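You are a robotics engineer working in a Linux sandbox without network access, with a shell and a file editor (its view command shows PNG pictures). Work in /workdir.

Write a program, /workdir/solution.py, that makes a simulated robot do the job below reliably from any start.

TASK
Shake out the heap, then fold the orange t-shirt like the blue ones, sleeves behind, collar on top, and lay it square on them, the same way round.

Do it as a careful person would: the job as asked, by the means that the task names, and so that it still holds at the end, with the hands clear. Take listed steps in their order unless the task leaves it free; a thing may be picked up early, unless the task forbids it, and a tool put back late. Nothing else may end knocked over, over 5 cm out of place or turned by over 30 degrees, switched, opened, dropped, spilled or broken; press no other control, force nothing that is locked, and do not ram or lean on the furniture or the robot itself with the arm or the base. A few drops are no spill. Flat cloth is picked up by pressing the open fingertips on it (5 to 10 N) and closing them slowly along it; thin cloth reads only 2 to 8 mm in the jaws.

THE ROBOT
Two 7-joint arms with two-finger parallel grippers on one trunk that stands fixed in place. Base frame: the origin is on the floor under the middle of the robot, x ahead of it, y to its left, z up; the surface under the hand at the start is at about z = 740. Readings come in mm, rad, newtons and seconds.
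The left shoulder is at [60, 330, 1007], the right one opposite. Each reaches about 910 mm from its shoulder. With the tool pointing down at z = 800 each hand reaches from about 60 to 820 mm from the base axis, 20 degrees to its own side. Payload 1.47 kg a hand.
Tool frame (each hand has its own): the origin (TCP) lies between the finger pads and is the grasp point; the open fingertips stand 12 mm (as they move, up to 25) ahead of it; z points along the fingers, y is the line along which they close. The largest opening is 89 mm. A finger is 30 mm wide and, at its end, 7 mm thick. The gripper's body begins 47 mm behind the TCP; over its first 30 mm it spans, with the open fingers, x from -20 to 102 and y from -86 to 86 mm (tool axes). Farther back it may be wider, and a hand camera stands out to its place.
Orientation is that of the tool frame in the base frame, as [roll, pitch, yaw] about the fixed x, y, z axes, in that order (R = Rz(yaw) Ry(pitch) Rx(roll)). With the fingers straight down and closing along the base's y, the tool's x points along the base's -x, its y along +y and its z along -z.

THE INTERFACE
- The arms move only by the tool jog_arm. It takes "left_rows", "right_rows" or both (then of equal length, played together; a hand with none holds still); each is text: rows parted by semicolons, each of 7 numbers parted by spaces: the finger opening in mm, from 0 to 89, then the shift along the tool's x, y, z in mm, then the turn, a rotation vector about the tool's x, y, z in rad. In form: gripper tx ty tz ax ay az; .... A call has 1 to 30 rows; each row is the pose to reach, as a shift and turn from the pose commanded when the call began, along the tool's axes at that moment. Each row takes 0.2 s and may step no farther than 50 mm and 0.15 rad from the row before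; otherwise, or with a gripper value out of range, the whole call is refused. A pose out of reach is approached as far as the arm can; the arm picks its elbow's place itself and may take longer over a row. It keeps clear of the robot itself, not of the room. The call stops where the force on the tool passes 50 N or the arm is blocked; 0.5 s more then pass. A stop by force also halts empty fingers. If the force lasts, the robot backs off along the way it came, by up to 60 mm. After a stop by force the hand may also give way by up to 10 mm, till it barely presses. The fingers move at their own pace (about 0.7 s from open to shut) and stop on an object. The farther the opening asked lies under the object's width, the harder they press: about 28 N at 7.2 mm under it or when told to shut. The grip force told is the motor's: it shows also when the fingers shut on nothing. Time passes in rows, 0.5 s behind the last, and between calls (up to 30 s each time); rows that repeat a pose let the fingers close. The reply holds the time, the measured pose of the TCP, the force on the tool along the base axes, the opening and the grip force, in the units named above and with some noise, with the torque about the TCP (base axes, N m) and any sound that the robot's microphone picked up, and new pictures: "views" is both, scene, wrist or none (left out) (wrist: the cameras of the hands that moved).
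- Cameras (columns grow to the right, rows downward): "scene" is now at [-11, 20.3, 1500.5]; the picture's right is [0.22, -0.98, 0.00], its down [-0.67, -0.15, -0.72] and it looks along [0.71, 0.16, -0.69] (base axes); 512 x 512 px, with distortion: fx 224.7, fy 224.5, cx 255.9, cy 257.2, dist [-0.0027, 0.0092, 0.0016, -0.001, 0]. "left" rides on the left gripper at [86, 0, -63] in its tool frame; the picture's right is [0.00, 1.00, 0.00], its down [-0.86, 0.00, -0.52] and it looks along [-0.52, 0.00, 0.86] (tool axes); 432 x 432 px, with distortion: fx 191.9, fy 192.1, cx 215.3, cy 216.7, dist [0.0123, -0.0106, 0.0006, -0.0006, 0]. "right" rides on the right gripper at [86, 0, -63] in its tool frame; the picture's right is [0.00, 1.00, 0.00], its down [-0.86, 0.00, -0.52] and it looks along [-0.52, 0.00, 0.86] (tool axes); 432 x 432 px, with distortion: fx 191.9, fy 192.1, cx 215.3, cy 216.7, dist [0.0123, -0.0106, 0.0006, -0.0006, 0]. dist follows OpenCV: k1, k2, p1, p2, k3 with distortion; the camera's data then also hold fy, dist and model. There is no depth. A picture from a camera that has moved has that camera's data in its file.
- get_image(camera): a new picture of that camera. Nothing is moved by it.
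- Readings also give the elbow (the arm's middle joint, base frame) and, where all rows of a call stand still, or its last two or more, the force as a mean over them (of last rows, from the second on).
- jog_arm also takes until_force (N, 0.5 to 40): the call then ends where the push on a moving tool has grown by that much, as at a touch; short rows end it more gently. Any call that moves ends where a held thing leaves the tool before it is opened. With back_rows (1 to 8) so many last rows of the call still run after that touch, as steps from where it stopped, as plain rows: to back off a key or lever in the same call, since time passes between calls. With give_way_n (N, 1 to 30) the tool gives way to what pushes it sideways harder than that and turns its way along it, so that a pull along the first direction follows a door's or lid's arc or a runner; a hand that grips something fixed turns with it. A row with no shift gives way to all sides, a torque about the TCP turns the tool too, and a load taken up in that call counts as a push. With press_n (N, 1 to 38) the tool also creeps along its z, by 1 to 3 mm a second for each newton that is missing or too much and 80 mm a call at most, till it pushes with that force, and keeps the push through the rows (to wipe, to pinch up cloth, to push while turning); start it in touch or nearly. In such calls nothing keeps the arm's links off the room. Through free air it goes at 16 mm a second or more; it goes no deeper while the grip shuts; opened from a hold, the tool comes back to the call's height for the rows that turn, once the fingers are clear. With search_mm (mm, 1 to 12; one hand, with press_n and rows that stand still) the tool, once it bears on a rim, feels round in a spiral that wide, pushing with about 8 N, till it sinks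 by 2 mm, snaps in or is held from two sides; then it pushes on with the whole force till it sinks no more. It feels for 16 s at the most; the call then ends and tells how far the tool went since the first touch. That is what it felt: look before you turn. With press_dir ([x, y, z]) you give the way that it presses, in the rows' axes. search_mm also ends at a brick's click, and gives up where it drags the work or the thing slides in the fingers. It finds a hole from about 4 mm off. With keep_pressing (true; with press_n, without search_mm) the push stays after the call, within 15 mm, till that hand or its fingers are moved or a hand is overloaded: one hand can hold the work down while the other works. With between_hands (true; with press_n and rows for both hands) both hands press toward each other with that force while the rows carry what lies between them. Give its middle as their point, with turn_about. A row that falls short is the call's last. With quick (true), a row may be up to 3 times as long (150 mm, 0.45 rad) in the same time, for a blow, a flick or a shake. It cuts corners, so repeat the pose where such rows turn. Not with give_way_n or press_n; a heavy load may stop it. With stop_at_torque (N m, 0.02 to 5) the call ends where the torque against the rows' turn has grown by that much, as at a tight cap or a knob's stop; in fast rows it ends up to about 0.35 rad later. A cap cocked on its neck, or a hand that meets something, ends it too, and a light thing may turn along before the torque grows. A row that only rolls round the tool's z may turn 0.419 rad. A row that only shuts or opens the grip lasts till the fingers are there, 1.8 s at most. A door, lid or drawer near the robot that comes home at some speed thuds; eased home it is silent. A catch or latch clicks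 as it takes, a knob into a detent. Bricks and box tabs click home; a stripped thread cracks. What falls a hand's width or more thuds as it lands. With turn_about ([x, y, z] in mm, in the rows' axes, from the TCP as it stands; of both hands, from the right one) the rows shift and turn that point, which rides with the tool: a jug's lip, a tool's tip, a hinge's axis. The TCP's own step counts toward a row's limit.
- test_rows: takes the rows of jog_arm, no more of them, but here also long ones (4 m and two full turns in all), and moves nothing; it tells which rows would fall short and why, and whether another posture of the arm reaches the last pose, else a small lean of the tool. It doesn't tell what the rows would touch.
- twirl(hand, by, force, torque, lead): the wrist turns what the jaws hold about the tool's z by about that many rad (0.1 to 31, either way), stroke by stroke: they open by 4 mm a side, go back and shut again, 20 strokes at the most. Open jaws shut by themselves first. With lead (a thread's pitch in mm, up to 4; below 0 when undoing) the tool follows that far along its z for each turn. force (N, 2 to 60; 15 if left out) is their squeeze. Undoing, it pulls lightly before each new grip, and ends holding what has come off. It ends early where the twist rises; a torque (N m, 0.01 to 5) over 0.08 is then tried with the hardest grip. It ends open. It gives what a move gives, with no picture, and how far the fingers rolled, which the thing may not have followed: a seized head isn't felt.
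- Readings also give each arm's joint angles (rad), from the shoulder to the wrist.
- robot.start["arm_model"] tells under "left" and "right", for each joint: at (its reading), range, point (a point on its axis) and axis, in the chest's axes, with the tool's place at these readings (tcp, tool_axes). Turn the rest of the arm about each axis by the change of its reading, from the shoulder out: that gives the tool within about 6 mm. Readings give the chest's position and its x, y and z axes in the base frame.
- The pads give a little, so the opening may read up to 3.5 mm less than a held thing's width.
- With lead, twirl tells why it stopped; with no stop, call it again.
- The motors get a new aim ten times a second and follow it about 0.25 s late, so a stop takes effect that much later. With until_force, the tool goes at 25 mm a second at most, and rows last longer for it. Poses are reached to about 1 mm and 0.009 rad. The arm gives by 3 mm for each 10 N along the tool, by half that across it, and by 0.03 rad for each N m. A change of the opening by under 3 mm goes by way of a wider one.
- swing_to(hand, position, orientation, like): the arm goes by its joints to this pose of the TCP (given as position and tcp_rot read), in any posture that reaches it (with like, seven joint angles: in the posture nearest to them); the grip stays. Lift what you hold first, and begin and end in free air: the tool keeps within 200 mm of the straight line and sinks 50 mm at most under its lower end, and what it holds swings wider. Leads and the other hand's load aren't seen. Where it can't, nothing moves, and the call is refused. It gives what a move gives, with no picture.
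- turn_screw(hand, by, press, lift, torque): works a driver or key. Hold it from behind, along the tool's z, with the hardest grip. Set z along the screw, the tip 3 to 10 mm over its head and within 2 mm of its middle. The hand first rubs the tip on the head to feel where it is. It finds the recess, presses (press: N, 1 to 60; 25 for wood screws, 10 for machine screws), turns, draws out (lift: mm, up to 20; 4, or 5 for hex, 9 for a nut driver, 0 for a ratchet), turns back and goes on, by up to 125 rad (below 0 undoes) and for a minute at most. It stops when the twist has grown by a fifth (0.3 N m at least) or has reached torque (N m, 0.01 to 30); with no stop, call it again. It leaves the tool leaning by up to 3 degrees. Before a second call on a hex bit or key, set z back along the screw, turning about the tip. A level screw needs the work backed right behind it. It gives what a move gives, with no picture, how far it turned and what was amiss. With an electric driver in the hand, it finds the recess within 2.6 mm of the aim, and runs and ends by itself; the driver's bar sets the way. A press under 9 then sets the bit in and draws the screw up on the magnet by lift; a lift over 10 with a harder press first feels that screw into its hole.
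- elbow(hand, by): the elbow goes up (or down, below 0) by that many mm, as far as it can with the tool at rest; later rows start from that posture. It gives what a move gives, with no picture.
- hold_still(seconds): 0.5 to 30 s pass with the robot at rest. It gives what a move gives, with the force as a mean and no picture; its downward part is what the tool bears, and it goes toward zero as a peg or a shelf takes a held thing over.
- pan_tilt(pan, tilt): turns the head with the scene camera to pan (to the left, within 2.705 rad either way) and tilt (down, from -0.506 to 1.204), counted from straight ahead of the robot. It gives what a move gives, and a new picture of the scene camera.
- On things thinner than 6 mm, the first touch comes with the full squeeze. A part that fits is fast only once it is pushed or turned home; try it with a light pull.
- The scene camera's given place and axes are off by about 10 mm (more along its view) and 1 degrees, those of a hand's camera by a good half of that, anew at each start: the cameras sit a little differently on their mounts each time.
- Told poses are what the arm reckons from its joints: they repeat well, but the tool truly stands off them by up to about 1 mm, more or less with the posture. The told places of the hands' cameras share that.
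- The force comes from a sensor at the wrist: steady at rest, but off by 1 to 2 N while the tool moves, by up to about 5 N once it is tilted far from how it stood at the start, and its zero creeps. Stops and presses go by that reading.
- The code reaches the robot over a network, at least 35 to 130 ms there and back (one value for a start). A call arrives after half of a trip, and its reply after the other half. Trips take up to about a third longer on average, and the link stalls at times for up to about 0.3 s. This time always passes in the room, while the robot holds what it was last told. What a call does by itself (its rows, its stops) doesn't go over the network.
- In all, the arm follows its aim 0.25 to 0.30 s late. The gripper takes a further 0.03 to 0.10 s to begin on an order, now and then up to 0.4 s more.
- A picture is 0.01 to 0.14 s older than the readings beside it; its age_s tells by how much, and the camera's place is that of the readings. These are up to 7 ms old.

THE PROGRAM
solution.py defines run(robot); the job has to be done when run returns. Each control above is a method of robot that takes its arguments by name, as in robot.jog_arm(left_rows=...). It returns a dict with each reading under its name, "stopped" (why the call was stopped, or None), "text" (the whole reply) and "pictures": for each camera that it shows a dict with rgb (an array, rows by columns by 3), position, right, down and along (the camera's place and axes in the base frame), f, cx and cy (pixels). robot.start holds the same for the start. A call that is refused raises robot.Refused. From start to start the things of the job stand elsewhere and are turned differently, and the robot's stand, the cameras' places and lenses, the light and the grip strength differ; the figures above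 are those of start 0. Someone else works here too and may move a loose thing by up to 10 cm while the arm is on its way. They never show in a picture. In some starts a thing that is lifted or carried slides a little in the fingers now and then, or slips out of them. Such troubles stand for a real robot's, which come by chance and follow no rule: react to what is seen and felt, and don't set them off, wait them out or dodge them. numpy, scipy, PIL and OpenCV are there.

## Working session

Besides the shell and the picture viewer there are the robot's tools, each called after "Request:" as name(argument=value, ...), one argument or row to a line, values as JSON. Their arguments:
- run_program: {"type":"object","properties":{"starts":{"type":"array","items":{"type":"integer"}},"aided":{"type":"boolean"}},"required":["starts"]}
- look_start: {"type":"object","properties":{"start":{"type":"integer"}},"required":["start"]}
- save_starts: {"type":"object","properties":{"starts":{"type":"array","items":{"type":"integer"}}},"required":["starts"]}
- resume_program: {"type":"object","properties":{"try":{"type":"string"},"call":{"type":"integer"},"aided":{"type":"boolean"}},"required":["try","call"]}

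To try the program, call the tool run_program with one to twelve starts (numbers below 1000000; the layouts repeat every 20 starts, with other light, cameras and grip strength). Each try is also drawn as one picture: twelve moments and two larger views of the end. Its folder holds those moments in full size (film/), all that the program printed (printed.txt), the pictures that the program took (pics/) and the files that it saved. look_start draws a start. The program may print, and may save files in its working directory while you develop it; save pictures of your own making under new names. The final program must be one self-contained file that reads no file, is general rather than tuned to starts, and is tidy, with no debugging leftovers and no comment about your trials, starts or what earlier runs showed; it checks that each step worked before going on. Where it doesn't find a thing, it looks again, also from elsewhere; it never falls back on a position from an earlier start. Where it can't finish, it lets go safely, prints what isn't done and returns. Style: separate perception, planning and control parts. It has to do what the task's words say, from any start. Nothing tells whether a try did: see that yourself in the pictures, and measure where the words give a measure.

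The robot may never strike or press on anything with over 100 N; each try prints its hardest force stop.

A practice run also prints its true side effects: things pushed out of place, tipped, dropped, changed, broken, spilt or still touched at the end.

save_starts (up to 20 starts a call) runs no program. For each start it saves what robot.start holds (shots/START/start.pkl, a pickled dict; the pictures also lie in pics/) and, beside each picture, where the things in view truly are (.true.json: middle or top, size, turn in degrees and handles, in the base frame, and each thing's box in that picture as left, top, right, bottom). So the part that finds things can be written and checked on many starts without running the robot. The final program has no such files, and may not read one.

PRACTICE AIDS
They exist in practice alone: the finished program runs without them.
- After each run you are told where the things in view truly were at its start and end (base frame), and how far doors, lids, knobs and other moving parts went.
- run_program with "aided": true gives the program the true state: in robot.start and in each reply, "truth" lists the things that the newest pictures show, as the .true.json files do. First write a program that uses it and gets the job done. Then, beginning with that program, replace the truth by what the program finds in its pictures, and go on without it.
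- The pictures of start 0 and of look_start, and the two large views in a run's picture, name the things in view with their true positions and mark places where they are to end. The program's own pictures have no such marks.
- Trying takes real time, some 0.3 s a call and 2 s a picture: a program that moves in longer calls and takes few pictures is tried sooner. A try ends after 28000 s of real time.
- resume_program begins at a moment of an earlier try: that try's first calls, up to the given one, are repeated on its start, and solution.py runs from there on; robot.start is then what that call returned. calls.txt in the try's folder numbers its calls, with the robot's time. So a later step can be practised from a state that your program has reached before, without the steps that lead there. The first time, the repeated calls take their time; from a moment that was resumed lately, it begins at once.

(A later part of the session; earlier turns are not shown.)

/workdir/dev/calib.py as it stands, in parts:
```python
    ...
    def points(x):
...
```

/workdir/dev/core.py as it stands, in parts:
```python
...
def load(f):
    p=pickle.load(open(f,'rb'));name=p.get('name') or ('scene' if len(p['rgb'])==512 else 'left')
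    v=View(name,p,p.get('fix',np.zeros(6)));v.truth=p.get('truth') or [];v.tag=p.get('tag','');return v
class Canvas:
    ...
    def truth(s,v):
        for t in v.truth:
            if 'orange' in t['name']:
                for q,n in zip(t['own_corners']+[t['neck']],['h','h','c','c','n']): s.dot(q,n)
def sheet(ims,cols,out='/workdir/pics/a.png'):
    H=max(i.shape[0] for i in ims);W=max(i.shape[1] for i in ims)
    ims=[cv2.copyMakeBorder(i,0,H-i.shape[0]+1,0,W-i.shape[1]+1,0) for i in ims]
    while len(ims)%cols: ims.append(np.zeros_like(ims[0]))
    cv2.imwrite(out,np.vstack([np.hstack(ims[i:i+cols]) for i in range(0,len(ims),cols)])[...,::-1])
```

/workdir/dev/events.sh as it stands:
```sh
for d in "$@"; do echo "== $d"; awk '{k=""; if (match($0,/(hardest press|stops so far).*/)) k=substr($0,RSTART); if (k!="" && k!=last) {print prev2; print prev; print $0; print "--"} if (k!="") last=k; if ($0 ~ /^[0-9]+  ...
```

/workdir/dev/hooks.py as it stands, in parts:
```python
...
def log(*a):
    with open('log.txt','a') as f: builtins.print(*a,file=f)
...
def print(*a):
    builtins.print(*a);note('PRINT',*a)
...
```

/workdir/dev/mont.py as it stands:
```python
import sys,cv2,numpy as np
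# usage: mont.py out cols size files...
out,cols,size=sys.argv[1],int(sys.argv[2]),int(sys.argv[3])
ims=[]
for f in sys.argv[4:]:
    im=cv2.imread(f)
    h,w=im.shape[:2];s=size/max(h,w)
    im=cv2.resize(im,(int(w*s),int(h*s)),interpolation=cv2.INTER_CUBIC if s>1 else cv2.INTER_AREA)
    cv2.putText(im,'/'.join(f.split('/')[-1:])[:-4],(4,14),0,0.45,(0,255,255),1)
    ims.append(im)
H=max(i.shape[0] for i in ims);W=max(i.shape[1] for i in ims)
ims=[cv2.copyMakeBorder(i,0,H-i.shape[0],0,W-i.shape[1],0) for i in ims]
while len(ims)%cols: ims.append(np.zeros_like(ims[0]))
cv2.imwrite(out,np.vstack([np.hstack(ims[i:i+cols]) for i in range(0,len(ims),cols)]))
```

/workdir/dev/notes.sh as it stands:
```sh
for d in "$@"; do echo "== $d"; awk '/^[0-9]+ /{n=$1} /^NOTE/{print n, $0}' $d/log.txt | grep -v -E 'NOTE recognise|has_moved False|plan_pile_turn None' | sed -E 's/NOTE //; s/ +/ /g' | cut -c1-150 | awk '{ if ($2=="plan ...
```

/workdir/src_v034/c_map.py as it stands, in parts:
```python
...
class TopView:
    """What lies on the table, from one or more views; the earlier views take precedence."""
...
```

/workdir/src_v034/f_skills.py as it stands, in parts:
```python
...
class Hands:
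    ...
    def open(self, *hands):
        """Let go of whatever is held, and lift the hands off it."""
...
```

```bash
cd /workdir && grep -n -B4 -A6 'passed its limit' runs/034_start163/log.txt | sed -E 's/\[[0-9]+s sim//' | cut -c1-330; python3 dev/mont.py pics/a.png 2 750 runs/034_start171/film/02_47s.png runs/034_start171/film/03_64s.png
```

```text
38-36  42.0] pinch_once/pinch/pinch_trailing_end l:[521, -10, 742] w42.9 F[0.5, -0.1, -0.2] j[ 0.5  0.6  0.2  1.8 -0.1  0.7  0.8]
39-37  44.3] pinch_once/pinch/pinch_trailing_end l:[520, 7, 742] w2.3 F[-0.4, -2.0, 6.9] j[ 0.5  0.6  0.2  1.9 -0.1  0.7  0.8]
40-38  47.0] shake_and_trail/hang_heap/spread l:[499, 3, 1369] w2.3 F[0.3, 0.3, -0.8] j[ 0.5  0.1  0.2  0.9 -0.   1.5  0.7]
41-39  50.3] shake_and_trail/hang_heap/spread l:[499, 2, 1368] w2.3 F[0.3, 0.1, -1.2] j[ 0.4  0.1  0.2  0.9 -0.   1.5  0.7]
42:40  52.5] shake_and_trail/hang_heap/spread l:[499, 163, 1198] w2.3 F[0.6, 0.1, -0.6] j[ 0.3  0.1  0.1  1.1 -0.   1.9  0.4] stops so far: 1, the hardest at 50 N stopped in row 8 (left hand): the force on the tool passed its limit at 50 N (the readings are from after the stop); the commanded pose is n
43-41  55.4] shake_and_trail/hang_heap/spread l:[502, 360, 990] w2.3 F[0.2, 0.2, -0.3] j[ 0.  -0.1 -0.1  2.  -0.   1.2 -0.1] stops so far: 1, the hardest at 50 N
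44-42 pic scene pinch_trailing_end/hang_heap/spread [[502.0, 360.0, 995.0], [521.0, 313.0, 742.0], [466.0, 87.0, 741.0], [516.0, 197.0, 742.0]] [548.0, 72.0, 757.0] 0.24
45-43  57.0] pinch_trailing_end/hang_heap/spread r:[464, -11, 929] w59.7 F[0.8, 0.6, -0.3] j[ 0.7  0.   0.1  2.1 -0.2  0.8  0.9] stops so far: 1, the hardest at 50 N
46-44 pic right pinch_trailing_end/hang_heap/spread [[502.0, 360.0, 996.0], [521.0, 313.0, 742.0], [466.0, 87.0, 741.0], [516.0, 197.0, 742.0]] [548.0, 72.0, 757.0] 0.24
47-45  59.1] pinch_once/pinch/pinch_trailing_end r:[490, 14, 801] w42.9 F[0.0, -0.3, -0.3] j[0.7 0.4 0.  1.9 0.  0.8 1. ] stops so far: 1, the hardest at 50 N
48-46 pic right pinch_once/pinch/pinch_trailing_end [[502.0, 359.0, 995.0], [521.0, 313.0, 742.0], [466.0, 87.0, 741.0], [516.0, 197.0, 742.0]] [548.0, 72.0, 757.0] 0.24
```

```bash
cd /workdir && python3 - <<'E'
import pickle,glob
for r in (161,165,166,170):
    f=sorted(glob.glob(f'runs/034_start{r}/*_right.pkl'))[-1]
    d=pickle.load(open(f,'rb'))
    print(f)
    for t in d['truth']: print('  ',{k:v for k,v in t.items() if k not in('box',)})
E
cat dev/finals.py
```

```text
runs/034_start161/207_right.pkl
   {'name': 'orange club t-shirt', 'centre': [613.0, -329.0, 796.0], 'corners': [[483.0, -265.0, 791.0], [548.0, -460.0, 794.0], [762.0, -376.0, 796.0], [682.0, -196.0, 794.0]], 'top_z': 817.0, 'own_corners': [[677.0, -261.0, 783.0], [741.0, -338.0, 789.0], [596.0, -362.0, 782.0], [595.0, -281.0, 788.0]], 'lies_open': 0.29, 'neck': [734.0, -294.0, 789.0]}
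   {'name': 'folded club t-shirt', 'centre': [623.0, -328.0, 771.0], 'size': [215.0, 244.0, 21.0], 'yaw': -70.0, 'tilt': 0, 'foot_top_z': [761.0, 781.0]}
   {'name': 'folded club t-shirt', 'centre': [630.0, -321.0, 750.0], 'size': [215.0, 244.0, 21.0], 'yaw': -72.0, 'tilt': 0, 'foot_top_z': [738.0, 762.0]}
runs/034_start165/135_right.pkl
   {'name': 'orange club t-shirt', 'centre': [649.0, -299.0, 793.0], 'corners': [[506.0, -250.0, 802.0], [608.0, -440.0, 796.0], [801.0, -338.0, 782.0], [708.0, -152.0, 781.0]], 'top_z': 816.0, 'own_corners': [[735.0, -198.0, 785.0], [779.0, -296.0, 783.0], [686.0, -317.0, 790.0], [600.0, -250.0, 783.0]], 'lies_open': 0.3, 'neck': [755.0, -231.0, 791.0]}
   {'name': 'folded club t-shirt', 'centre': [654.0, -297.0, 771.0], 'size': [215.0, 244.0, 21.0], 'yaw': -59.0, 'tilt': 0, 'foot_top_z': [761.0, 781.0]}
   {'name': 'folded club t-shirt', 'centre': [659.0, -292.0, 750.0], 'size': [215.0, 244.0, 21.0], 'yaw': -60.0, 'tilt': 0, 'foot_top_z': [738.0, 762.0]}
runs/034_start166/147_right.pkl
   {'name': 'orange club t-shirt', 'centre': [468.0, -407.0, 796.0], 'corners': [[359.0, -316.0, 798.0], [370.0, -514.0, 797.0], [613.0, -460.0, 797.0], [572.0, -305.0, 793.0]], 'top_z': 819.0, 'own_corners': [[542.0, -373.0, 783.0], [568.0, -427.0, 790.0], [451.0, -436.0, 782.0], [480.0, -408.0, 784.0]], 'lies_open': 0.27, 'neck': [597.0, -406.0, 785.0]}
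   {'name': 'folded club t-shirt', 'centre': [484.0, -407.0, 771.0], 'size': [215.0, 244.0, 21.0], 'yaw': -84.0, 'tilt': 0, 'foot_top_z': [761.0, 781.0]}
   {'name': 'folded club t-shirt', 'centre': [494.0, -401.0, 750.0], 'size': [215.0, 244.0, 21.0], 'yaw': -86.0, 'tilt': 0, 'foot_top_z': [738.0, 762.0]}
runs/034_start170/190_right.pkl
   {'name': 'orange club t-shirt', 'centre': [601.0, -387.0, 795.0], 'corners': [[489.0, -467.0, 804.0], [707.0, -503.0, 779.0], [738.0, -318.0, 777.0], [511.0, -273.0, 794.0]], 'top_z': 818.0, 'own_corners': [[719.0, -359.0, 785.0], [709.0, -453.0, 785.0], [629.0, -435.0, 782.0], [603.0, -327.0, 787.0]], 'lies_open': 0.27, 'neck': [719.0, -406.0, 786.0]}
   {'name': 'folded club t-shirt', 'centre': [602.0, -377.0, 771.0], 'size': [215.0, 244.0, 21.0], 'yaw': -95.0, 'tilt': 0, 'foot_top_z': [761.0, 781.0]}
   {'name': 'folded club t-shirt', 'centre': [610.0, -370.0, 750.0], 'size': [215.0, 244.0, 21.0], 'yaw': -93.0, 'tilt': 0, 'foot_top_z': [738.0, 762.0]}
# finals.py runs... : packet before pick-up, laid shirt, with measures
from core import *
import re
ims=[]
for r in sys.argv[1:]:
    L=open(r+'/log.txt').read().split('\n');last=[];pile=None
    for l in L:
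        m=re.match(r'(\d+) pic (\w+)',l)
        if m: last.append(f'{r}/{int(m[1]):03d}_{m[2]}.pkl')
        if l.startswith('NOTE find_packet') or l.startswith('NOTE find_fault') or (os.environ.get('HALF') and l.startswith('NOTE find_half')):
            z=795 if 'fault' in l else 752
            v=load(last[-1]);t=TopView([v],z);m=(t.points.max(0)+t.points.min(0))/2;R=175 if 'half' not in l else 270
            c=Canvas(v,(m[0]-R,m[0]+R,m[1]-R,m[1]+R),R/175*1.15,z,last[-1].split('runs/')[-1][:-4].replace('start',''));c.truth(v);ims.append(cv2.resize(c.im,(304,304)))
sheet(ims,int(os.environ.get('COLS',6)))
```

```bash
cd /workdir/dev && python3 finals.py ../runs/034_start16{1,2,3,4,5,6,7} ../runs/034_start170
```

```text
(no output)
```

View /workdir/pics/a.png

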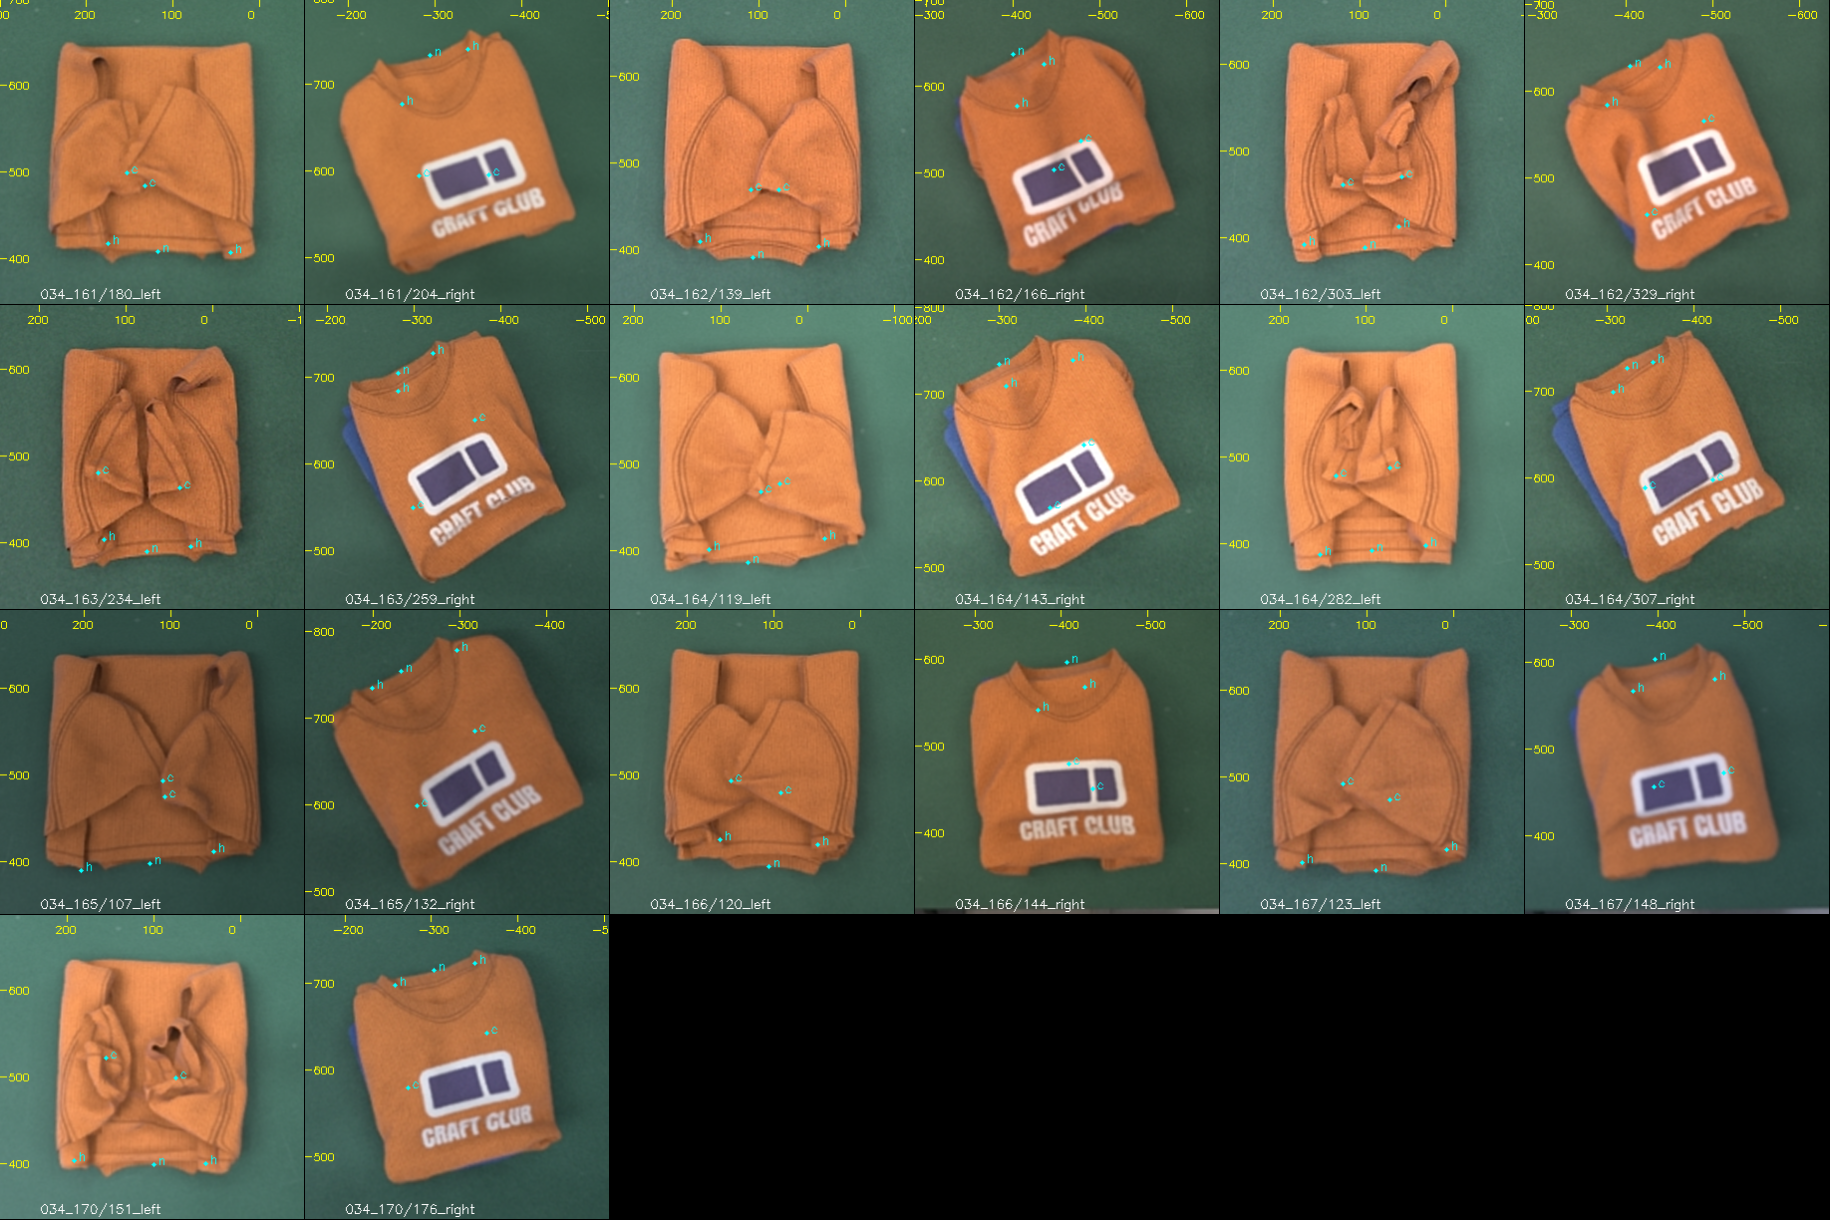

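```bash
cd /workdir && grep -E '^(15[0-9]|16[0-3]) ' runs/034_start162/log.txt | grep -v ' pic ' | sed -E 's/\[[0-9]+s sim//; s/ +/ /g' | cut -c1-520; echo; grep -E '^(31[5-9]|32[0-5]) ' runs/034_start162/log.txt | grep -v ' pic ' | sed -E 's/\[[0-9]+s sim//; s/ +/ /g' | cut -c1-520
```

```text
150 223.4] pinch_once/pinch/pick_up l:[605, 172, 748] w7.7 F[1.9, -0.3, 6.4] j[ 0.2 0.9 0. 1.3 0.1 1.3 -1.3]
151 227.2] pick_up/stack/run l:[416, 174, 1040] w6.4 F[0.0, -0.4, 0.2] j[ 0.1 -0.4 0.2 2.2 0.3 1.3 -1.4] r:[417, 20, 1039] w6.1 F[-0.1, -0.1, 0.4] j[ 0.8 -0.1 -0.1 1.9 0.2 1.2 2.2]
152 232.5] lay_on_pile/stack/run l:[663, -316, 1000] w6.1 F[0.0, -0.1, 0.9] j[ 0.6 1. 0.3 0.9 -0.2 0.3 -0.3] r:[724, -456, 1001] w6.1 F[0.1, 0.2, 0.8] j[-0. 0.7 -0.5 0.9 0.5 1.5 0.7]
153 236.6] lay_on_pile/stack/run l:[409, -427, 797] w6.4 F[1.0, 1.3, 2.5] j[ 1.2 1.2 -0.1 0.9 -0.5 0.6 0.4] r:[478, -560, 800] w6.1 F[7.1, 14.7, 7.1] j[-0.1 0.3 -0.6 2.1 0.7 0.9 -0. ]
154 237.7] lay_on_pile/stack/run l:[409, -427, 797] w6.4 F[1.1, 0.9, 3.2] j[ 1.2 1.2 -0.1 0.9 -0.5 0.6 0.4] r:[477, -560, 800] w6.1 F[6.0, 14.7, 7.2] j[-0.1 0.3 -0.6 2.1 0.7 0.9 -0. ]
155 238.5] lay_on_pile/stack/run l:[409, -427, 797] w6.4 F[1.3, 0.6, 3.0] j[ 1.2 1.2 -0.1 0.9 -0.5 0.6 0.4] r:[480, -559, 800] w6.1 F[7.0, 31.7, 14.3] j[-0.1 0.3 -0.6 2.1 0.7 0.9 -0. ]
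156 239.6] lay_on_pile/stack/run l:[409, -427, 797] w6.4 F[1.2, 0.7, 3.0] j[ 1.2 1.2 -0.1 0.9 -0.5 0.6 0.4] r:[479, -559, 800] w6.1 F[7.3, 31.3, 13.6] j[-0.1 0.3 -0.6 2.1 0.7 0.9 -0. ]
157 241.4] let_go/lay_on_pile/stack l:[368, -445, 812] w30.4 F[0.5, 0.7, 0.3] j[ 1.3 1.1 -0.1 0.9 -0.5 0.6 0.5] r:[444, -555, 805] w30.1 F[-2.6, -5.0, 0.3] j[-0.1 0.3 -0.6 2.1 0.6 1. -0.1] the right wrist leant on something, up to 59 N hardest press of base, trunk or arm so far: 58 N stops so far: 1 stopped in row 5 (right hand): the arm was blocked (hand on something outside); the commanded pose is now the measured one
158 243.8] open/lay_on_pile/stack l:[370, -443, 830] w40.3 F[0.8, 0.9, -3.9] j[ 1.3 1.1 -0.1 0.9 -0.4 0.7 0.5] r:[445, -553, 834] w40.0 F[0.3, 0.0, 0.2] j[-0.1 0.2 -0.6 2.1 0.5 1.1 0. ] the right wrist leant on something, up to 63 N hardest press of base, trunk or arm so far: 58 N stops so far: 2 stopped in row 4 (right hand): the arm was blocked; the commanded pose is now the measured one
159 246.2] park/spot/measure_pile l:[400, 401, 1049] w40.3 F[-0.1, 0.4, 0.0] j[ 0.6 -0.6 -0.6 2.2 -0.3 1.5 0.1] r:[399, -399, 1050] w40.0 F[-0.1, -0.4, 0.3] j[ 0.1 -0.5 -0.3 2.2 -0.1 1.4 -0.1] hardest press of base, trunk or arm so far: 58 N stops so far: 2
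160 248.1] swing/park/spot l:[400, 399, 1050] w40.3 F[0.1, 0.0, 0.4] j[-0.2 -0.4 -0. 2.2 -0. 1.4 -0.2] r:[399, -400, 1050] w40.0 F[0.3, -0.1, 0.3] j[ 0.1 -0.5 -0.3 2.2 -0.1 1.4 -0.1] hardest press of base, trunk or arm so far: 58 N stops so far: 2
162 249.4] look/measure_pile/stack r:[450, -557, 1069] w88.8 F[0.1, 0.3, 0.7] j[ 0.1 -0.4 -0.6 2.1 -0.1 1.1 -0.5] hardest press of base, trunk or arm so far: 58 N stops so far: 2

315 519.6] pick_up/stack/run l:[398, 150, 1032] w6.4 F[0.0, -0.6, -0.2] j[ 0.1 -0.4 0.2 2.2 0.3 1.3 -1.3] r:[402, 14, 1032] w5.1 F[0.6, 0.3, -0.3] j[-0.5 -0.3 1.1 2. 0.5 1.2 2. ] hardest press of base, trunk or arm so far: 58 N stops so far: 2
316 524.9] lay_on_pile/stack/run l:[663, -324, 992] w6.1 F[0.1, -0.5, 0.0] j[ 0.7 1. 0.3 0.9 -0.3 0.3 -0.3] r:[719, -450, 994] w5.1 F[-0.3, 0.7, 0.7] j[-0.6 0.8 0.7 0.9 -0.3 1.5 1.1] hardest press of base, trunk or arm so far: 58 N stops so far: 2
317 529.0] lay_on_pile/stack/run l:[418, -436, 800] w6.4 F[1.7, 1.1, 4.7] j[ 1.2 1.2 -0.1 0.9 -0.5 0.5 0.5] r:[473, -557, 800] w5.1 F[4.3, 6.2, 5.5] j[-1.4 0.4 0.8 2.2 0.1 0.8 0.4] hardest press of base, trunk or arm so far: 58 N stops so far: 2
318 530.8] let_go/lay_on_pile/stack l:[374, -456, 818] w29.6 F[-0.4, 0.3, 1.0] j[ 1.3 1.2 -0.1 0.9 -0.5 0.6 0.5] r:[428, -558, 813] w30.4 F[0.3, -0.2, 0.6] j[-1.5 0.3 0.8 2.2 0.2 0.9 0.3] left hand out of reach, approached as far as the arm can: row 5 (row 5: the arm would meet the other arm; short by 18.0 mm and 0.0 rad) the right wrist leant on something, up to 33 N hardest press of base, trunk or arm so far: 58 N stops so far: 3 stopped in row 5 (right hand): the arm was blocked (hand on something outside); the 
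319 533.0] open/lay_on_pile/stack l:[375, -456, 823] w39.7 F[-0.3, 0.1, 0.7] j[ 1.3 1.2 -0.1 0.9 -0.5 0.6 0.5] r:[430, -557, 857] w40.3 F[0.4, -0.1, 0.4] j[-1.5 0.2 0.8 2.2 0.3 1. 0.2] left hand out of reach, approached as far as the arm can: row 3 (row 3: the arm would meet the other arm; short by 34.0 mm and 0.0 rad) hardest press of base, trunk or arm so far: 58 N stops so far: 3
320 534.1] open/lay_on_pile/stack l:[375, -456, 823] w39.7 F[-0.1, 0.2, 0.6] j[ 1.3 1.2 -0.1 0.9 -0.5 0.6 0.5] r:[430, -557, 857] w40.3 F[0.4, -0.1, 0.2] j[-1.5 0.2 0.8 2.2 0.3 1. 0.2] hardest press of base, trunk or arm so far: 58 N stops so far: 3
321 537.3] park/spot/measure_pile l:[400, 399, 1050] w39.7 F[-0.3, 0.2, 0.1] j[ 0.6 -0.6 -0.6 2.1 -0.3 1.5 0.1] r:[400, -402, 1049] w40.3 F[0.5, -0.2, 0.1] j[-1.2 -0.6 0.7 2.1 0.4 1.5 -0.6] hardest press of base, trunk or arm so far: 58 N stops so far: 3
322 539.8] swing/park/spot l:[400, 400, 1050] w39.7 F[-0.2, 0.1, 0.4] j[-0.2 -0.4 -0. 2.2 -0. 1.4 -0.2] r:[400, -402, 1049] w40.3 F[0.5, -0.1, 0.2] j[-1.2 -0.6 0.7 2.1 0.4 1.5 -0.6] hardest press of base, trunk or arm so far: 58 N stops so far: 3
323 542.5] swing/park/spot l:[400, 400, 1050] w39.7 F[0.0, 0.0, 0.3] j[-0.2 -0.4 -0. 2.2 -0. 1.4 -0.2] r:[400, -400, 1050] w40.3 F[0.8, -0.2, 0.3] j[-0.2 -0.4 -0. 2.2 -0. 1.4 -0.2] hardest press of base, trunk or arm so far: 58 N stops so far: 3
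325 543.8] look/measure_pile/stack r:[450, -551, 1068] w88.3 F[1.0, -0.4, 0.8] j[-0.2 -0.4 -0.3 2.1 0.1 1.1 -0.6] hardest press of base, trunk or arm so far: 58 N stops so far: 3
```

```bash
cd /workdir && grep -E '^(15[2-9]|16[0-1]|16[89]|170|17[7-9]|18[0-3]) ' runs/034_start160/log.txt | grep -v ' pic ' | sed -E 's/\[[0-9]+s sim//; s/ +/ /g' | cut -c1-420; echo; grep -E '^(26[89]|27[0-4]) ' runs/034_start167/log.txt | grep -v ' pic ' | sed -E 's/\[[0-9]+s sim//; s/ +/ /g' | cut -c1-420
```

```text
153 244.4] go/change_hands/lay_face_down l:[405, -35, 761] w1.6 F[0.0, 0.1, -0.5] j[ 0.5 0.4 0.3 2.1 -0.2 0.7 1. ] r:[687, -43, 764] w1.6 F[-0.2, -0.1, -0.2] j[ 0.2 1. 0.5 1. -0.5 1.1 0.6]
154 246.7] let_go/change_hands/lay_face_down l:[405, -76, 805] w21.6 F[0.1, 0.2, -0.4] j[ 0.5 0.4 0.4 1.9 -0.2 0.8 1. ] r:[687, -84, 807] w21.6 F[0.0, 0.1, -0.2] j[ 0.1 0.9 0.5 1.2 -0.5 1.2 0.6]
155 249.1] open/change_hands/lay_face_down l:[405, -76, 898] w39.6 F[0.3, 0.1, -0.6] j[ 0.5 0.3 0.4 1.8 -0.1 1.1 1. ] r:[686, -84, 901] w39.6 F[0.0, 0.1, -0.1] j[ 0.1 0.9 0.5 1. -0.4 1.4 0.5]
156 250.9] park/look/change_hands l:[398, 403, 1052] w39.6 F[0.0, 0.2, -0.2] j[ 0.1 -0.5 -0.2 2.2 -0.1 1.4 -0.1] r:[399, -402, 1053] w39.6 F[0.2, 0.2, 0.5] j[-0.6 -0.5 0.3 2.2 0.1 1.4 -0.3]
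157 252.3] look/change_hands/lay_face_down l:[451, 2, 1027] w88.8 F[-0.4, -0.4, -0.3] j[ 0.3 -0.1 0.5 2. -0.2 1. 0.9]
159 253.8] park/change_hands/lay_face_down l:[398, 402, 1052] w40.0 F[-0.1, 0.3, -0.1] j[ 0.1 -0.5 -0.2 2.2 -0.1 1.4 -0.1]
160 256.9] pinch_once/pinch/hang_by_hem l:[687, -52, 799] w38.8 F[0.2, 0.0, -0.6] j[ 0.5 1.1 0.1 0.9 -0.1 1.1 0.6] r:[392, -59, 799] w39.6 F[-0.4, -0.1, -0.1] j[-0.4 0.2 1.1 2.4 -0.3 0.7 0.9]
161 258.0] pinch_once/pinch/hang_by_hem l:[687, -52, 799] w38.8 F[0.3, 0.1, -0.4] j[ 0.5 1.1 0.1 0.9 -0.1 1.1 0.6] r:[392, -59, 799] w39.6 F[-0.5, 0.1, -0.2] j[-0.4 0.2 1.1 2.4 -0.3 0.7 0.9]
168 266.5] park/spread/run l:[400, 400, 1048] w40.4 F[0.6, -0.1, -0.6] j[ 0.1 -0.5 -0.3 2.2 -0.1 1.4 -0.1]
169 269.1] pinch_once/pinch/hang_by_hem l:[394, -58, 798] w39.2 F[0.3, -0.2, -0.5] j[ 0.5 0.4 0.4 2.1 -0.2 0.8 1. ] r:[684, -68, 801] w39.6 F[0.1, 0.2, -0.5] j[ 0.1 0.9 0.5 1.1 -0.4 1.2 0.6]
170 270.1] pinch_once/pinch/hang_by_hem l:[394, -58, 798] w39.2 F[0.2, 0.1, -0.5] j[ 0.5 0.4 0.4 2.1 -0.2 0.8 1. ] r:[684, -68, 801] w39.6 F[0.0, 0.0, -0.6] j[ 0.1 0.9 0.5 1.1 -0.4 1.2 0.6]
177 279.5] park/spread/run l:[400, 402, 1048] w40.0 F[-0.2, -0.2, 0.0] j[ 0.1 -0.5 -0.3 2.2 -0.1 1.4 -0.1]
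178 282.1] pinch_once/pinch/hang_by_hem l:[394, -56, 798] w39.2 F[-0.1, 0.0, -0.3] j[ 0.5 0.3 0.3 2.1 -0.2 0.8 1. ] r:[684, -60, 799] w39.6 F[-0.2, 0.1, -0.4] j[ 0.1 1. 0.5 1.1 -0.4 1.2 0.6]
181 284.4] pinch_once/pinch/hang_by_hem l:[393, -55, 743] w39.6 F[0.7, 0.1, 1.4] j[ 0.6 0.5 0.3 2.1 -0.2 0.6 1. ] r:[684, -59, 743] w39.6 F[0.2, -0.2, 0.8] j[ 0.1 1. 0.5 1.1 -0.5 1.1 0.6]
182 286.6] pinch_once/pinch/hang_by_hem l:[394, -38, 743] w3.2 F[-0.4, -1.9, 6.5] j[ 0.6 0.4 0.3 2.1 -0.2 0.6 1. ] r:[685, -40, 742] w1.2 F[-0.2, -1.6, 6.5] j[ 0.2 1.1 0.5 1.1 -0.5 1.1 0.6]
183 290.4] go/hang_by_hem/spread l:[500, 244, 1258] w1.6 F[0.1, -0.3, -1.0] j[ 0.3 0.1 -0.1 0.9 0. 2. -1.4] r:[498, -41, 1256] w0.0 F[-0.1, 0.2, 0.6] j[ 0.3 0.2 0.3 0.9 -0.1 1.8 2.2]

268 437.9] let_go/fold_side/fold l:[508, 50, 810] w18.4 F[-0.4, -0.1, 0.1] j[ 0.6 0.6 0.2 1.5 -0.5 1.4 1. ]
269 439.6] open/fold_side/fold l:[509, 50, 898] w39.6 F[-0.6, -0.4, 1.1] j[ 0.6 0.6 0.2 1.4 -0.5 1.6 0.9]
270 441.2] park/look/look_at_folds l:[398, 398, 1049] w39.6 F[0.1, 0.1, -0.1] j[ 0.1 -0.5 -0.2 2.2 -0.1 1.4 -0.1]
271 443.6] look/look_at_folds/fold r:[418, 85, 1008] w88.9 F[-0.9, -0.4, -0.7] j[ 0.7 0.1 0.2 1.8 -0.4 1.1 1.1]
273 445.2] pinch_once/pinch/fold_side r:[514, -128, 801] w42.5 F[0.2, -0.4, -0.2] j[ 0.4 0.3 0. 2.1 -0. 0.7 0.4]
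274 446.3] pinch_once/pinch/fold_side l:[399, 398, 1049] w39.6 F[0.3, -0.2, -0.2] j[ 0.1 -0.5 -0.2 2.2 -0.1 1.4 -0.1] r:[514, -126, 802] w42.5 F[-0.1, 0.1, -0.2] j[ 0.4 0.3 0. 2.1 -0. 0.7 0.4]
```

```bash
cd /workdir && cat > dev/grips.py <<'E'
import re,sys,glob,collections
st=collections.defaultdict(list)
for f in sorted(sum([glob.glob(a+'/log.txt') for a in sys.argv[1:]],[])):
    L=[l for l in open(f) if re.match(r'\d+ \[',l)]
    for i,l in enumerate(L):
        m=re.match(r'(\d+) \[.*?\] (\S+)',l);tag=m[2]
        if not tag.startswith('pinch_once'): continue
        for h,w in re.findall(r' ([lr]):\[[^]]*\] w([\d.]+)',l):
            w=float(w)
            if w>15: continue
            seq=[]
            for k in L[i+1:]:
                mm=re.search(r' '+h+r':\[[^]]*\] w([\d.]+)',k)
                if not mm: continue
                if float(mm[1])>15: break
                seq.append(float(mm[1]))
            st[tag.split('/')[-1]].append((w,min(seq) if seq else -1,f.split('/')[1][:3]+'_'+f.split('start')[1].split('/')[0],m[1],h))
for k,v in st.items():
    print(k,len(v))
    c=collections.Counter((round(w*2)/2) for w,*_ in v);print('  ',sorted(c.items()))
    print('   low:',[x for x in v if x[1]<1.0 or x[0]<1.45])
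E
python3 dev/grips.py runs/02* runs/03*
```

```text
shake_out_heap 12
   [(1.5, 1), (2.0, 1), (2.5, 4), (3.0, 2), (3.5, 1), (4.0, 2), (4.5, 1)]
   low: []
pinch_trailing_end 107
   [(0.0, 11), (1.5, 2), (2.0, 28), (2.5, 30), (3.0, 9), (3.5, 13), (4.0, 7), (4.5, 2), (5.0, 2), (5.5, 1), (6.0, 1), (6.5, 1)]
   low: [(0.0, -1, '021_116', '37', 'l'), (0.0, -1, '021_119', '37', 'l'), (0.0, -1, '022_141', '37', 'l'), (0.0, -1, '022_141', '130', 'l'), (0.0, -1, '034_160', '109', 'r'), (0.0, -1, '034_161', '39', 'l'), (0.0, -1, '034_167', '192', 'r'), (0.0, -1, '034_169', '34', 'r'), (0.0, -1, '034_169', '39', 'r'), (0.0, -1, '034_169', '94', 'l'), (0.0, -1, '034_169', '109', 'r'), (2.2, 0.0, '034_171', '37', 'l')]
hang_by_hem 101
   [(0.0, 1), (1.0, 4), (1.5, 10), (2.0, 19), (2.5, 28), (3.0, 24), (3.5, 14), (4.0, 1)]
   low: [(3.3, 0.0, '021_119', '66', 'l'), (2.8, 0.0, '022_149', '63', 'l'), (1.2, 0.0, '034_160', '182', 'r'), (1.3, 0.7, '034_163', '64', 'l'), (0.0, -1, '034_168', '65', 'r'), (1.2, 1.2, '034_168', '129', 'r'), (1.2, 0.8, '034_169', '60', 'l'), (1.2, 0.8, '034_169', '176', 'r')]
shake_by_cuffs 6
   [(2.0, 3), (2.5, 3)]
   low: []
hang_heap 110
   [(0.0, 73), (1.5, 1), (2.0, 9), (2.5, 11), (3.0, 1), (3.5, 4), (4.0, 4), (4.5, 6), (5.0, 1)]
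   low: [(0.0, -1, '034_169', '76', 'l'), (0.0, 0.0, '034_171', '47', 'l'), (0.0, 0.0, '034_171', '49', 'l'), (0.0, 0.0, '034_171', '50', 'l'), (0.0, 0.0, '034_171', '52', 'l'), (0.0, 0.0, '034_171', '54', 'l'), (0.0, 0.0, '034_171', '55', 'l'), (0.0, 0.0, '034_171', '57', 'l'), (0.0, 0.0, '034_171', '59', 'l'), (0.0, 0.0, '034_171', '60', 'l'), (0.0, 0.0, '034_171', '69', 'l'), (0.0, 0.0, '034_171', '71', 'l'), (0.0, 0.0, '034_171', '72', 'l'), (0.0, 0.0, '034_171', '74', 'l'), (0.0, 0.0, '034_171', '76', 'l'), (0.0, 0.0, '034_171', '77', 'l'), (0.0, 0.0, '034_171', '79', 'l'), (0.0, 0.0, '034_171', '81', 'l'), (0.0, 0.0, '034_171', '82', 'l'), (0.0, 0.0, '034_171', '91', 'l'), (0.0, 0.0, '034_171', '93', 'l'), (0.0, 0.0, '034_171', '94', 'l'), (0.0, 0.0, '034_171', '96', 'l'), (0.0, 0.0, '034_171', '98', 'l'), (0.0, 0.0, '034_171', '99', 'l'), (0.0, 0.0, '034_171', '101', 'l'), (0.0, 0.0, '034_171', '103', 'l'), (0.0, 0.0, '034_171', '104', 'l'), (0.0, 0.0, '034_171', '113', 'l'), (0.0, 0.0, '034_171', '115', 'l'), (0.0, 0.0, '034_171', '116', 'l'), (0.0, 0.0, '034_171', '118', 'l'), (0.0, 0.0, '034_171', '120', 'l'), (0.0, 0.0, '034_171', '121', 'l'), (0.0, 0.0, '034_171', '123', 'l'), (0.0, 0.0, '034_171', '125', 'l'), (0.0, 0.0, '034_171', '126', 'l'), (0.0, 0.0, '034_171', '135', 'l'), (0.0, 0.0, '034_171', '137', 'l'), (0.0, 0.0, '034_171', '138', 'l'), (0.0, 0.0, '034_171', '140', 'l'), (0.0, 0.0, '034_171', '142', 'l'), (0.0, 0.0, '034_171', '143', 'l'), (0.0, 0.0, '034_171', '145', 'l'), (0.0, 0.0, '034_171', '147', 'l'), (0.0, 0.0, '034_171', '148', 'l'), (0.0, 0.0, '034_171', '157', 'l'), (0.0, 0.0, '034_171', '159', 'l'), (0.0, 0.0, '034_171', '160', 'l'), (0.0, 0.0, '034_171', '162', 'l'), (0.0, 0.0, '034_171', '164', 'l'), (0.0, 0.0, '034_171', '165', 'l'),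 (0.0, 0.0, '034_171', '167', 'l'), (0.0, 0.0, '034_171', '169', 'l'), (0.0, 0.0, '034_171', '170', 'l'), (0.0, 0.0, '034_171', '179', 'l'), (0.0, 0.0, '034_171', '181', 'l'), (0.0, 0.0, '034_171', '182', 'l'), (0.0, 0.0, '034_171', '184', 'l'), (0.0, 0.0, '034_171', '186', 'l'), (0.0, 0.0, '034_171', '187', 'l'), (0.0, 0.0, '034_171', '189', 'l'), (0.0, 0.0, '034_171', '191', 'l'), (0.0, 0.0, '034_171', '192', 'l'), (0.0, 0.0, '034_171', '201', 'l'), (0.0, 0.0, '034_171', '203', 'l'), (0.0, 0.0, '034_171', '204', 'l'), (0.0, 0.0, '034_171', '206', 'l'), (0.0, 0.0, '034_171', '208', 'l'), (0.0, 0.0, '034_171', '209', 'l'), (0.0, 0.0, '034_171', '211', 'l'), (0.0, 0.0, '034_171', '213', 'l'), (0.0, 0.0, '034_171', '214', 'l')]
hang_by_cuffs 36
   [(1.5, 1), (2.0, 11), (2.5, 10), (3.0, 2), (3.5, 4), (4.0, 1), (4.5, 3), (5.0, 4)]
   low: [(3.1, 0.0, '022_146', '63', 'l')]
fold_side 35
   [(1.5, 1), (2.0, 5), (2.5, 1), (3.0, 3), (3.5, 5), (4.5, 6), (5.0, 8), (5.5, 4), (6.0, 2)]
   low: []
stack 9
   [(0.0, 1), (2.0, 1), (2.5, 2), (5.5, 1), (6.5, 2), (7.0, 2)]
   low: [(0.0, -1, '022_151', '128', 'r')]
pick_up 50
   [(2.0, 2), (2.5, 1), (3.0, 1), (5.5, 1), (6.0, 2), (6.5, 5), (7.0, 16), (7.5, 18), (8.0, 4)]
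   low: [(2.1, 0.8, '026_147', '23', 'l')]
```

```bash
cd /workdir && cat > dev/spreads.py <<'E'
# spreads.py runs... : every survey with recognised lies, and every laid-out glance
from core import *
import re
ims=[]
for r in sys.argv[1:]:
    L=open(r+'/log.txt').read().split('\n');last=[]
    for i,l in enumerate(L):
        m=re.match(r'(\d+) pic (\w+)',l)
        if m: last.append(f'{r}/{int(m[1]):03d}_{m[2]}.pkl')
        if l.startswith('NOTE recognise') and not os.environ.get('LAID') or l.startswith('NOTE find_laid_out'):
            v=load(last[-1]);t=TopView([v]);m=(t.points.max(0)+t.points.min(0))/2;R=330
            if t.area<45000 and 'recog' in l and not os.environ.get('ALL'): continue
            c=Canvas(v,(m[0]-R,m[0]+R,m[1]-R,m[1]+R),1.45*1.0,744,last[-1].split('runs/')[-1][:-4].replace('start',''));c.truth(v)
            im=cv2.resize(c.im,(304,304),interpolation=cv2.INTER_AREA)
            if 'recog' in l:
                txt=L[i+1].split()[-1];nx=[x for x in L[i:] if x.startswith('NOTE tighten')]
                txt+=' '+(nx[0].split()[-1][:3] if nx else '')
                for k,cs in eval(l[l.index('['):])[:1]:
                    for p in cs: cv2.circle(im,(int((m[1]+R-p[1])/2/R*304),int((m[0]+R-p[0])/2/R*304)),6,(255,255,255),1)
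            else: txt='fit '+l.split('fit')[1].split()[0]
            cv2.putText(im,txt,(4,30),0,0.6,(0,255,255),2);ims.append(im)
sheet(ims,int(os.environ.get('COLS',6)))
E
cat dev/core.py | head -50; cd dev; python3 spreads.py ../runs/034_start16{0,1,3,7,8,9}
```

```text
import glob,pickle,sys,os
exec(''.join(open(f).read() for f in sorted(glob.glob('/workdir/src/*.py'))))
np.set_printoptions(suppress=True,precision=1,linewidth=200)
def load(f):
    p=pickle.load(open(f,'rb'));name=p.get('name') or ('scene' if len(p['rgb'])==512 else 'left')
    v=View(name,p,p.get('fix',np.zeros(6)));v.truth=p.get('truth') or [];v.tag=p.get('tag','');return v
class Canvas:
    def __init__(s,v,box,scale,z=744,label=''):
        s.box,s.s=box,scale;x0,x1,y0,y1=box
        X,Y=np.meshgrid(np.arange(x1,x0,-scale),np.arange(y1,y0,-scale),indexing='ij')
        uv=v.project(np.dstack([X,Y,X*0+z])).astype(np.float32)
        s.im=cv2.remap(v.rgb,uv[...,0],uv[...,1],cv2.INTER_CUBIC)
        for x in range(0,1200,100):
            r=int((x1-x)/scale);cv2.line(s.im,(0,r),(6,r),(255,255,0));cv2.putText(s.im,str(x),(8,r+4),0,0.35,(255,255,0))
        for y in range(-800,800,100):
            c=int((y1-y)/scale);cv2.line(s.im,(c,0),(c,6),(255,255,0));cv2.putText(s.im,str(y),(c-12,18),0,0.35,(255,255,0))
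        cv2.putText(s.im,label,(40,s.im.shape[0]-6),0,0.42,(255,255,255))
    def px(s,P): P=np.atleast_2d(P);return np.c_[(s.box[3]-P[:,1])/s.s,(s.box[1]-P[:,0])/s.s].round().astype(np.int32)
    def poly(s,P,c=(255,255,255)):
        if len(P): cv2.polylines(s.im,[s.px(P)],True,c,1)
    def dot(s,p,t='',c=(0,255,255)):
        q=tuple(int(a) for a in s.px(np.asarray(p)[:2])[0]);cv2.circle(s.im,q,2,c,-1);cv2.putText(s.im,t,(q[0]+4,q[1]),0,0.4,c)
    def truth(s,v):
        for t in v.truth:
            if 'orange' in t['name']:
                for q,n in zip(t['own_corners']+[t['neck']],['h','h','c','c','n']): s.dot(q,n)
def sheet(ims,cols,out='/workdir/pics/a.png'):
    H=max(i.shape[0] for i in ims);W=max(i.shape[1] for i in ims)
    ims=[cv2.copyMakeBorder(i,0,H-i.shape[0]+1,0,W-i.shape[1]+1,0) for i in ims]
    while len(ims)%cols: ims.append(np.zeros_like(ims[0]))
    cv2.imwrite(out,np.vstack([np.hstack(ims[i:i+cols]) for i in range(0,len(ims),cols)])[...,::-1])
```

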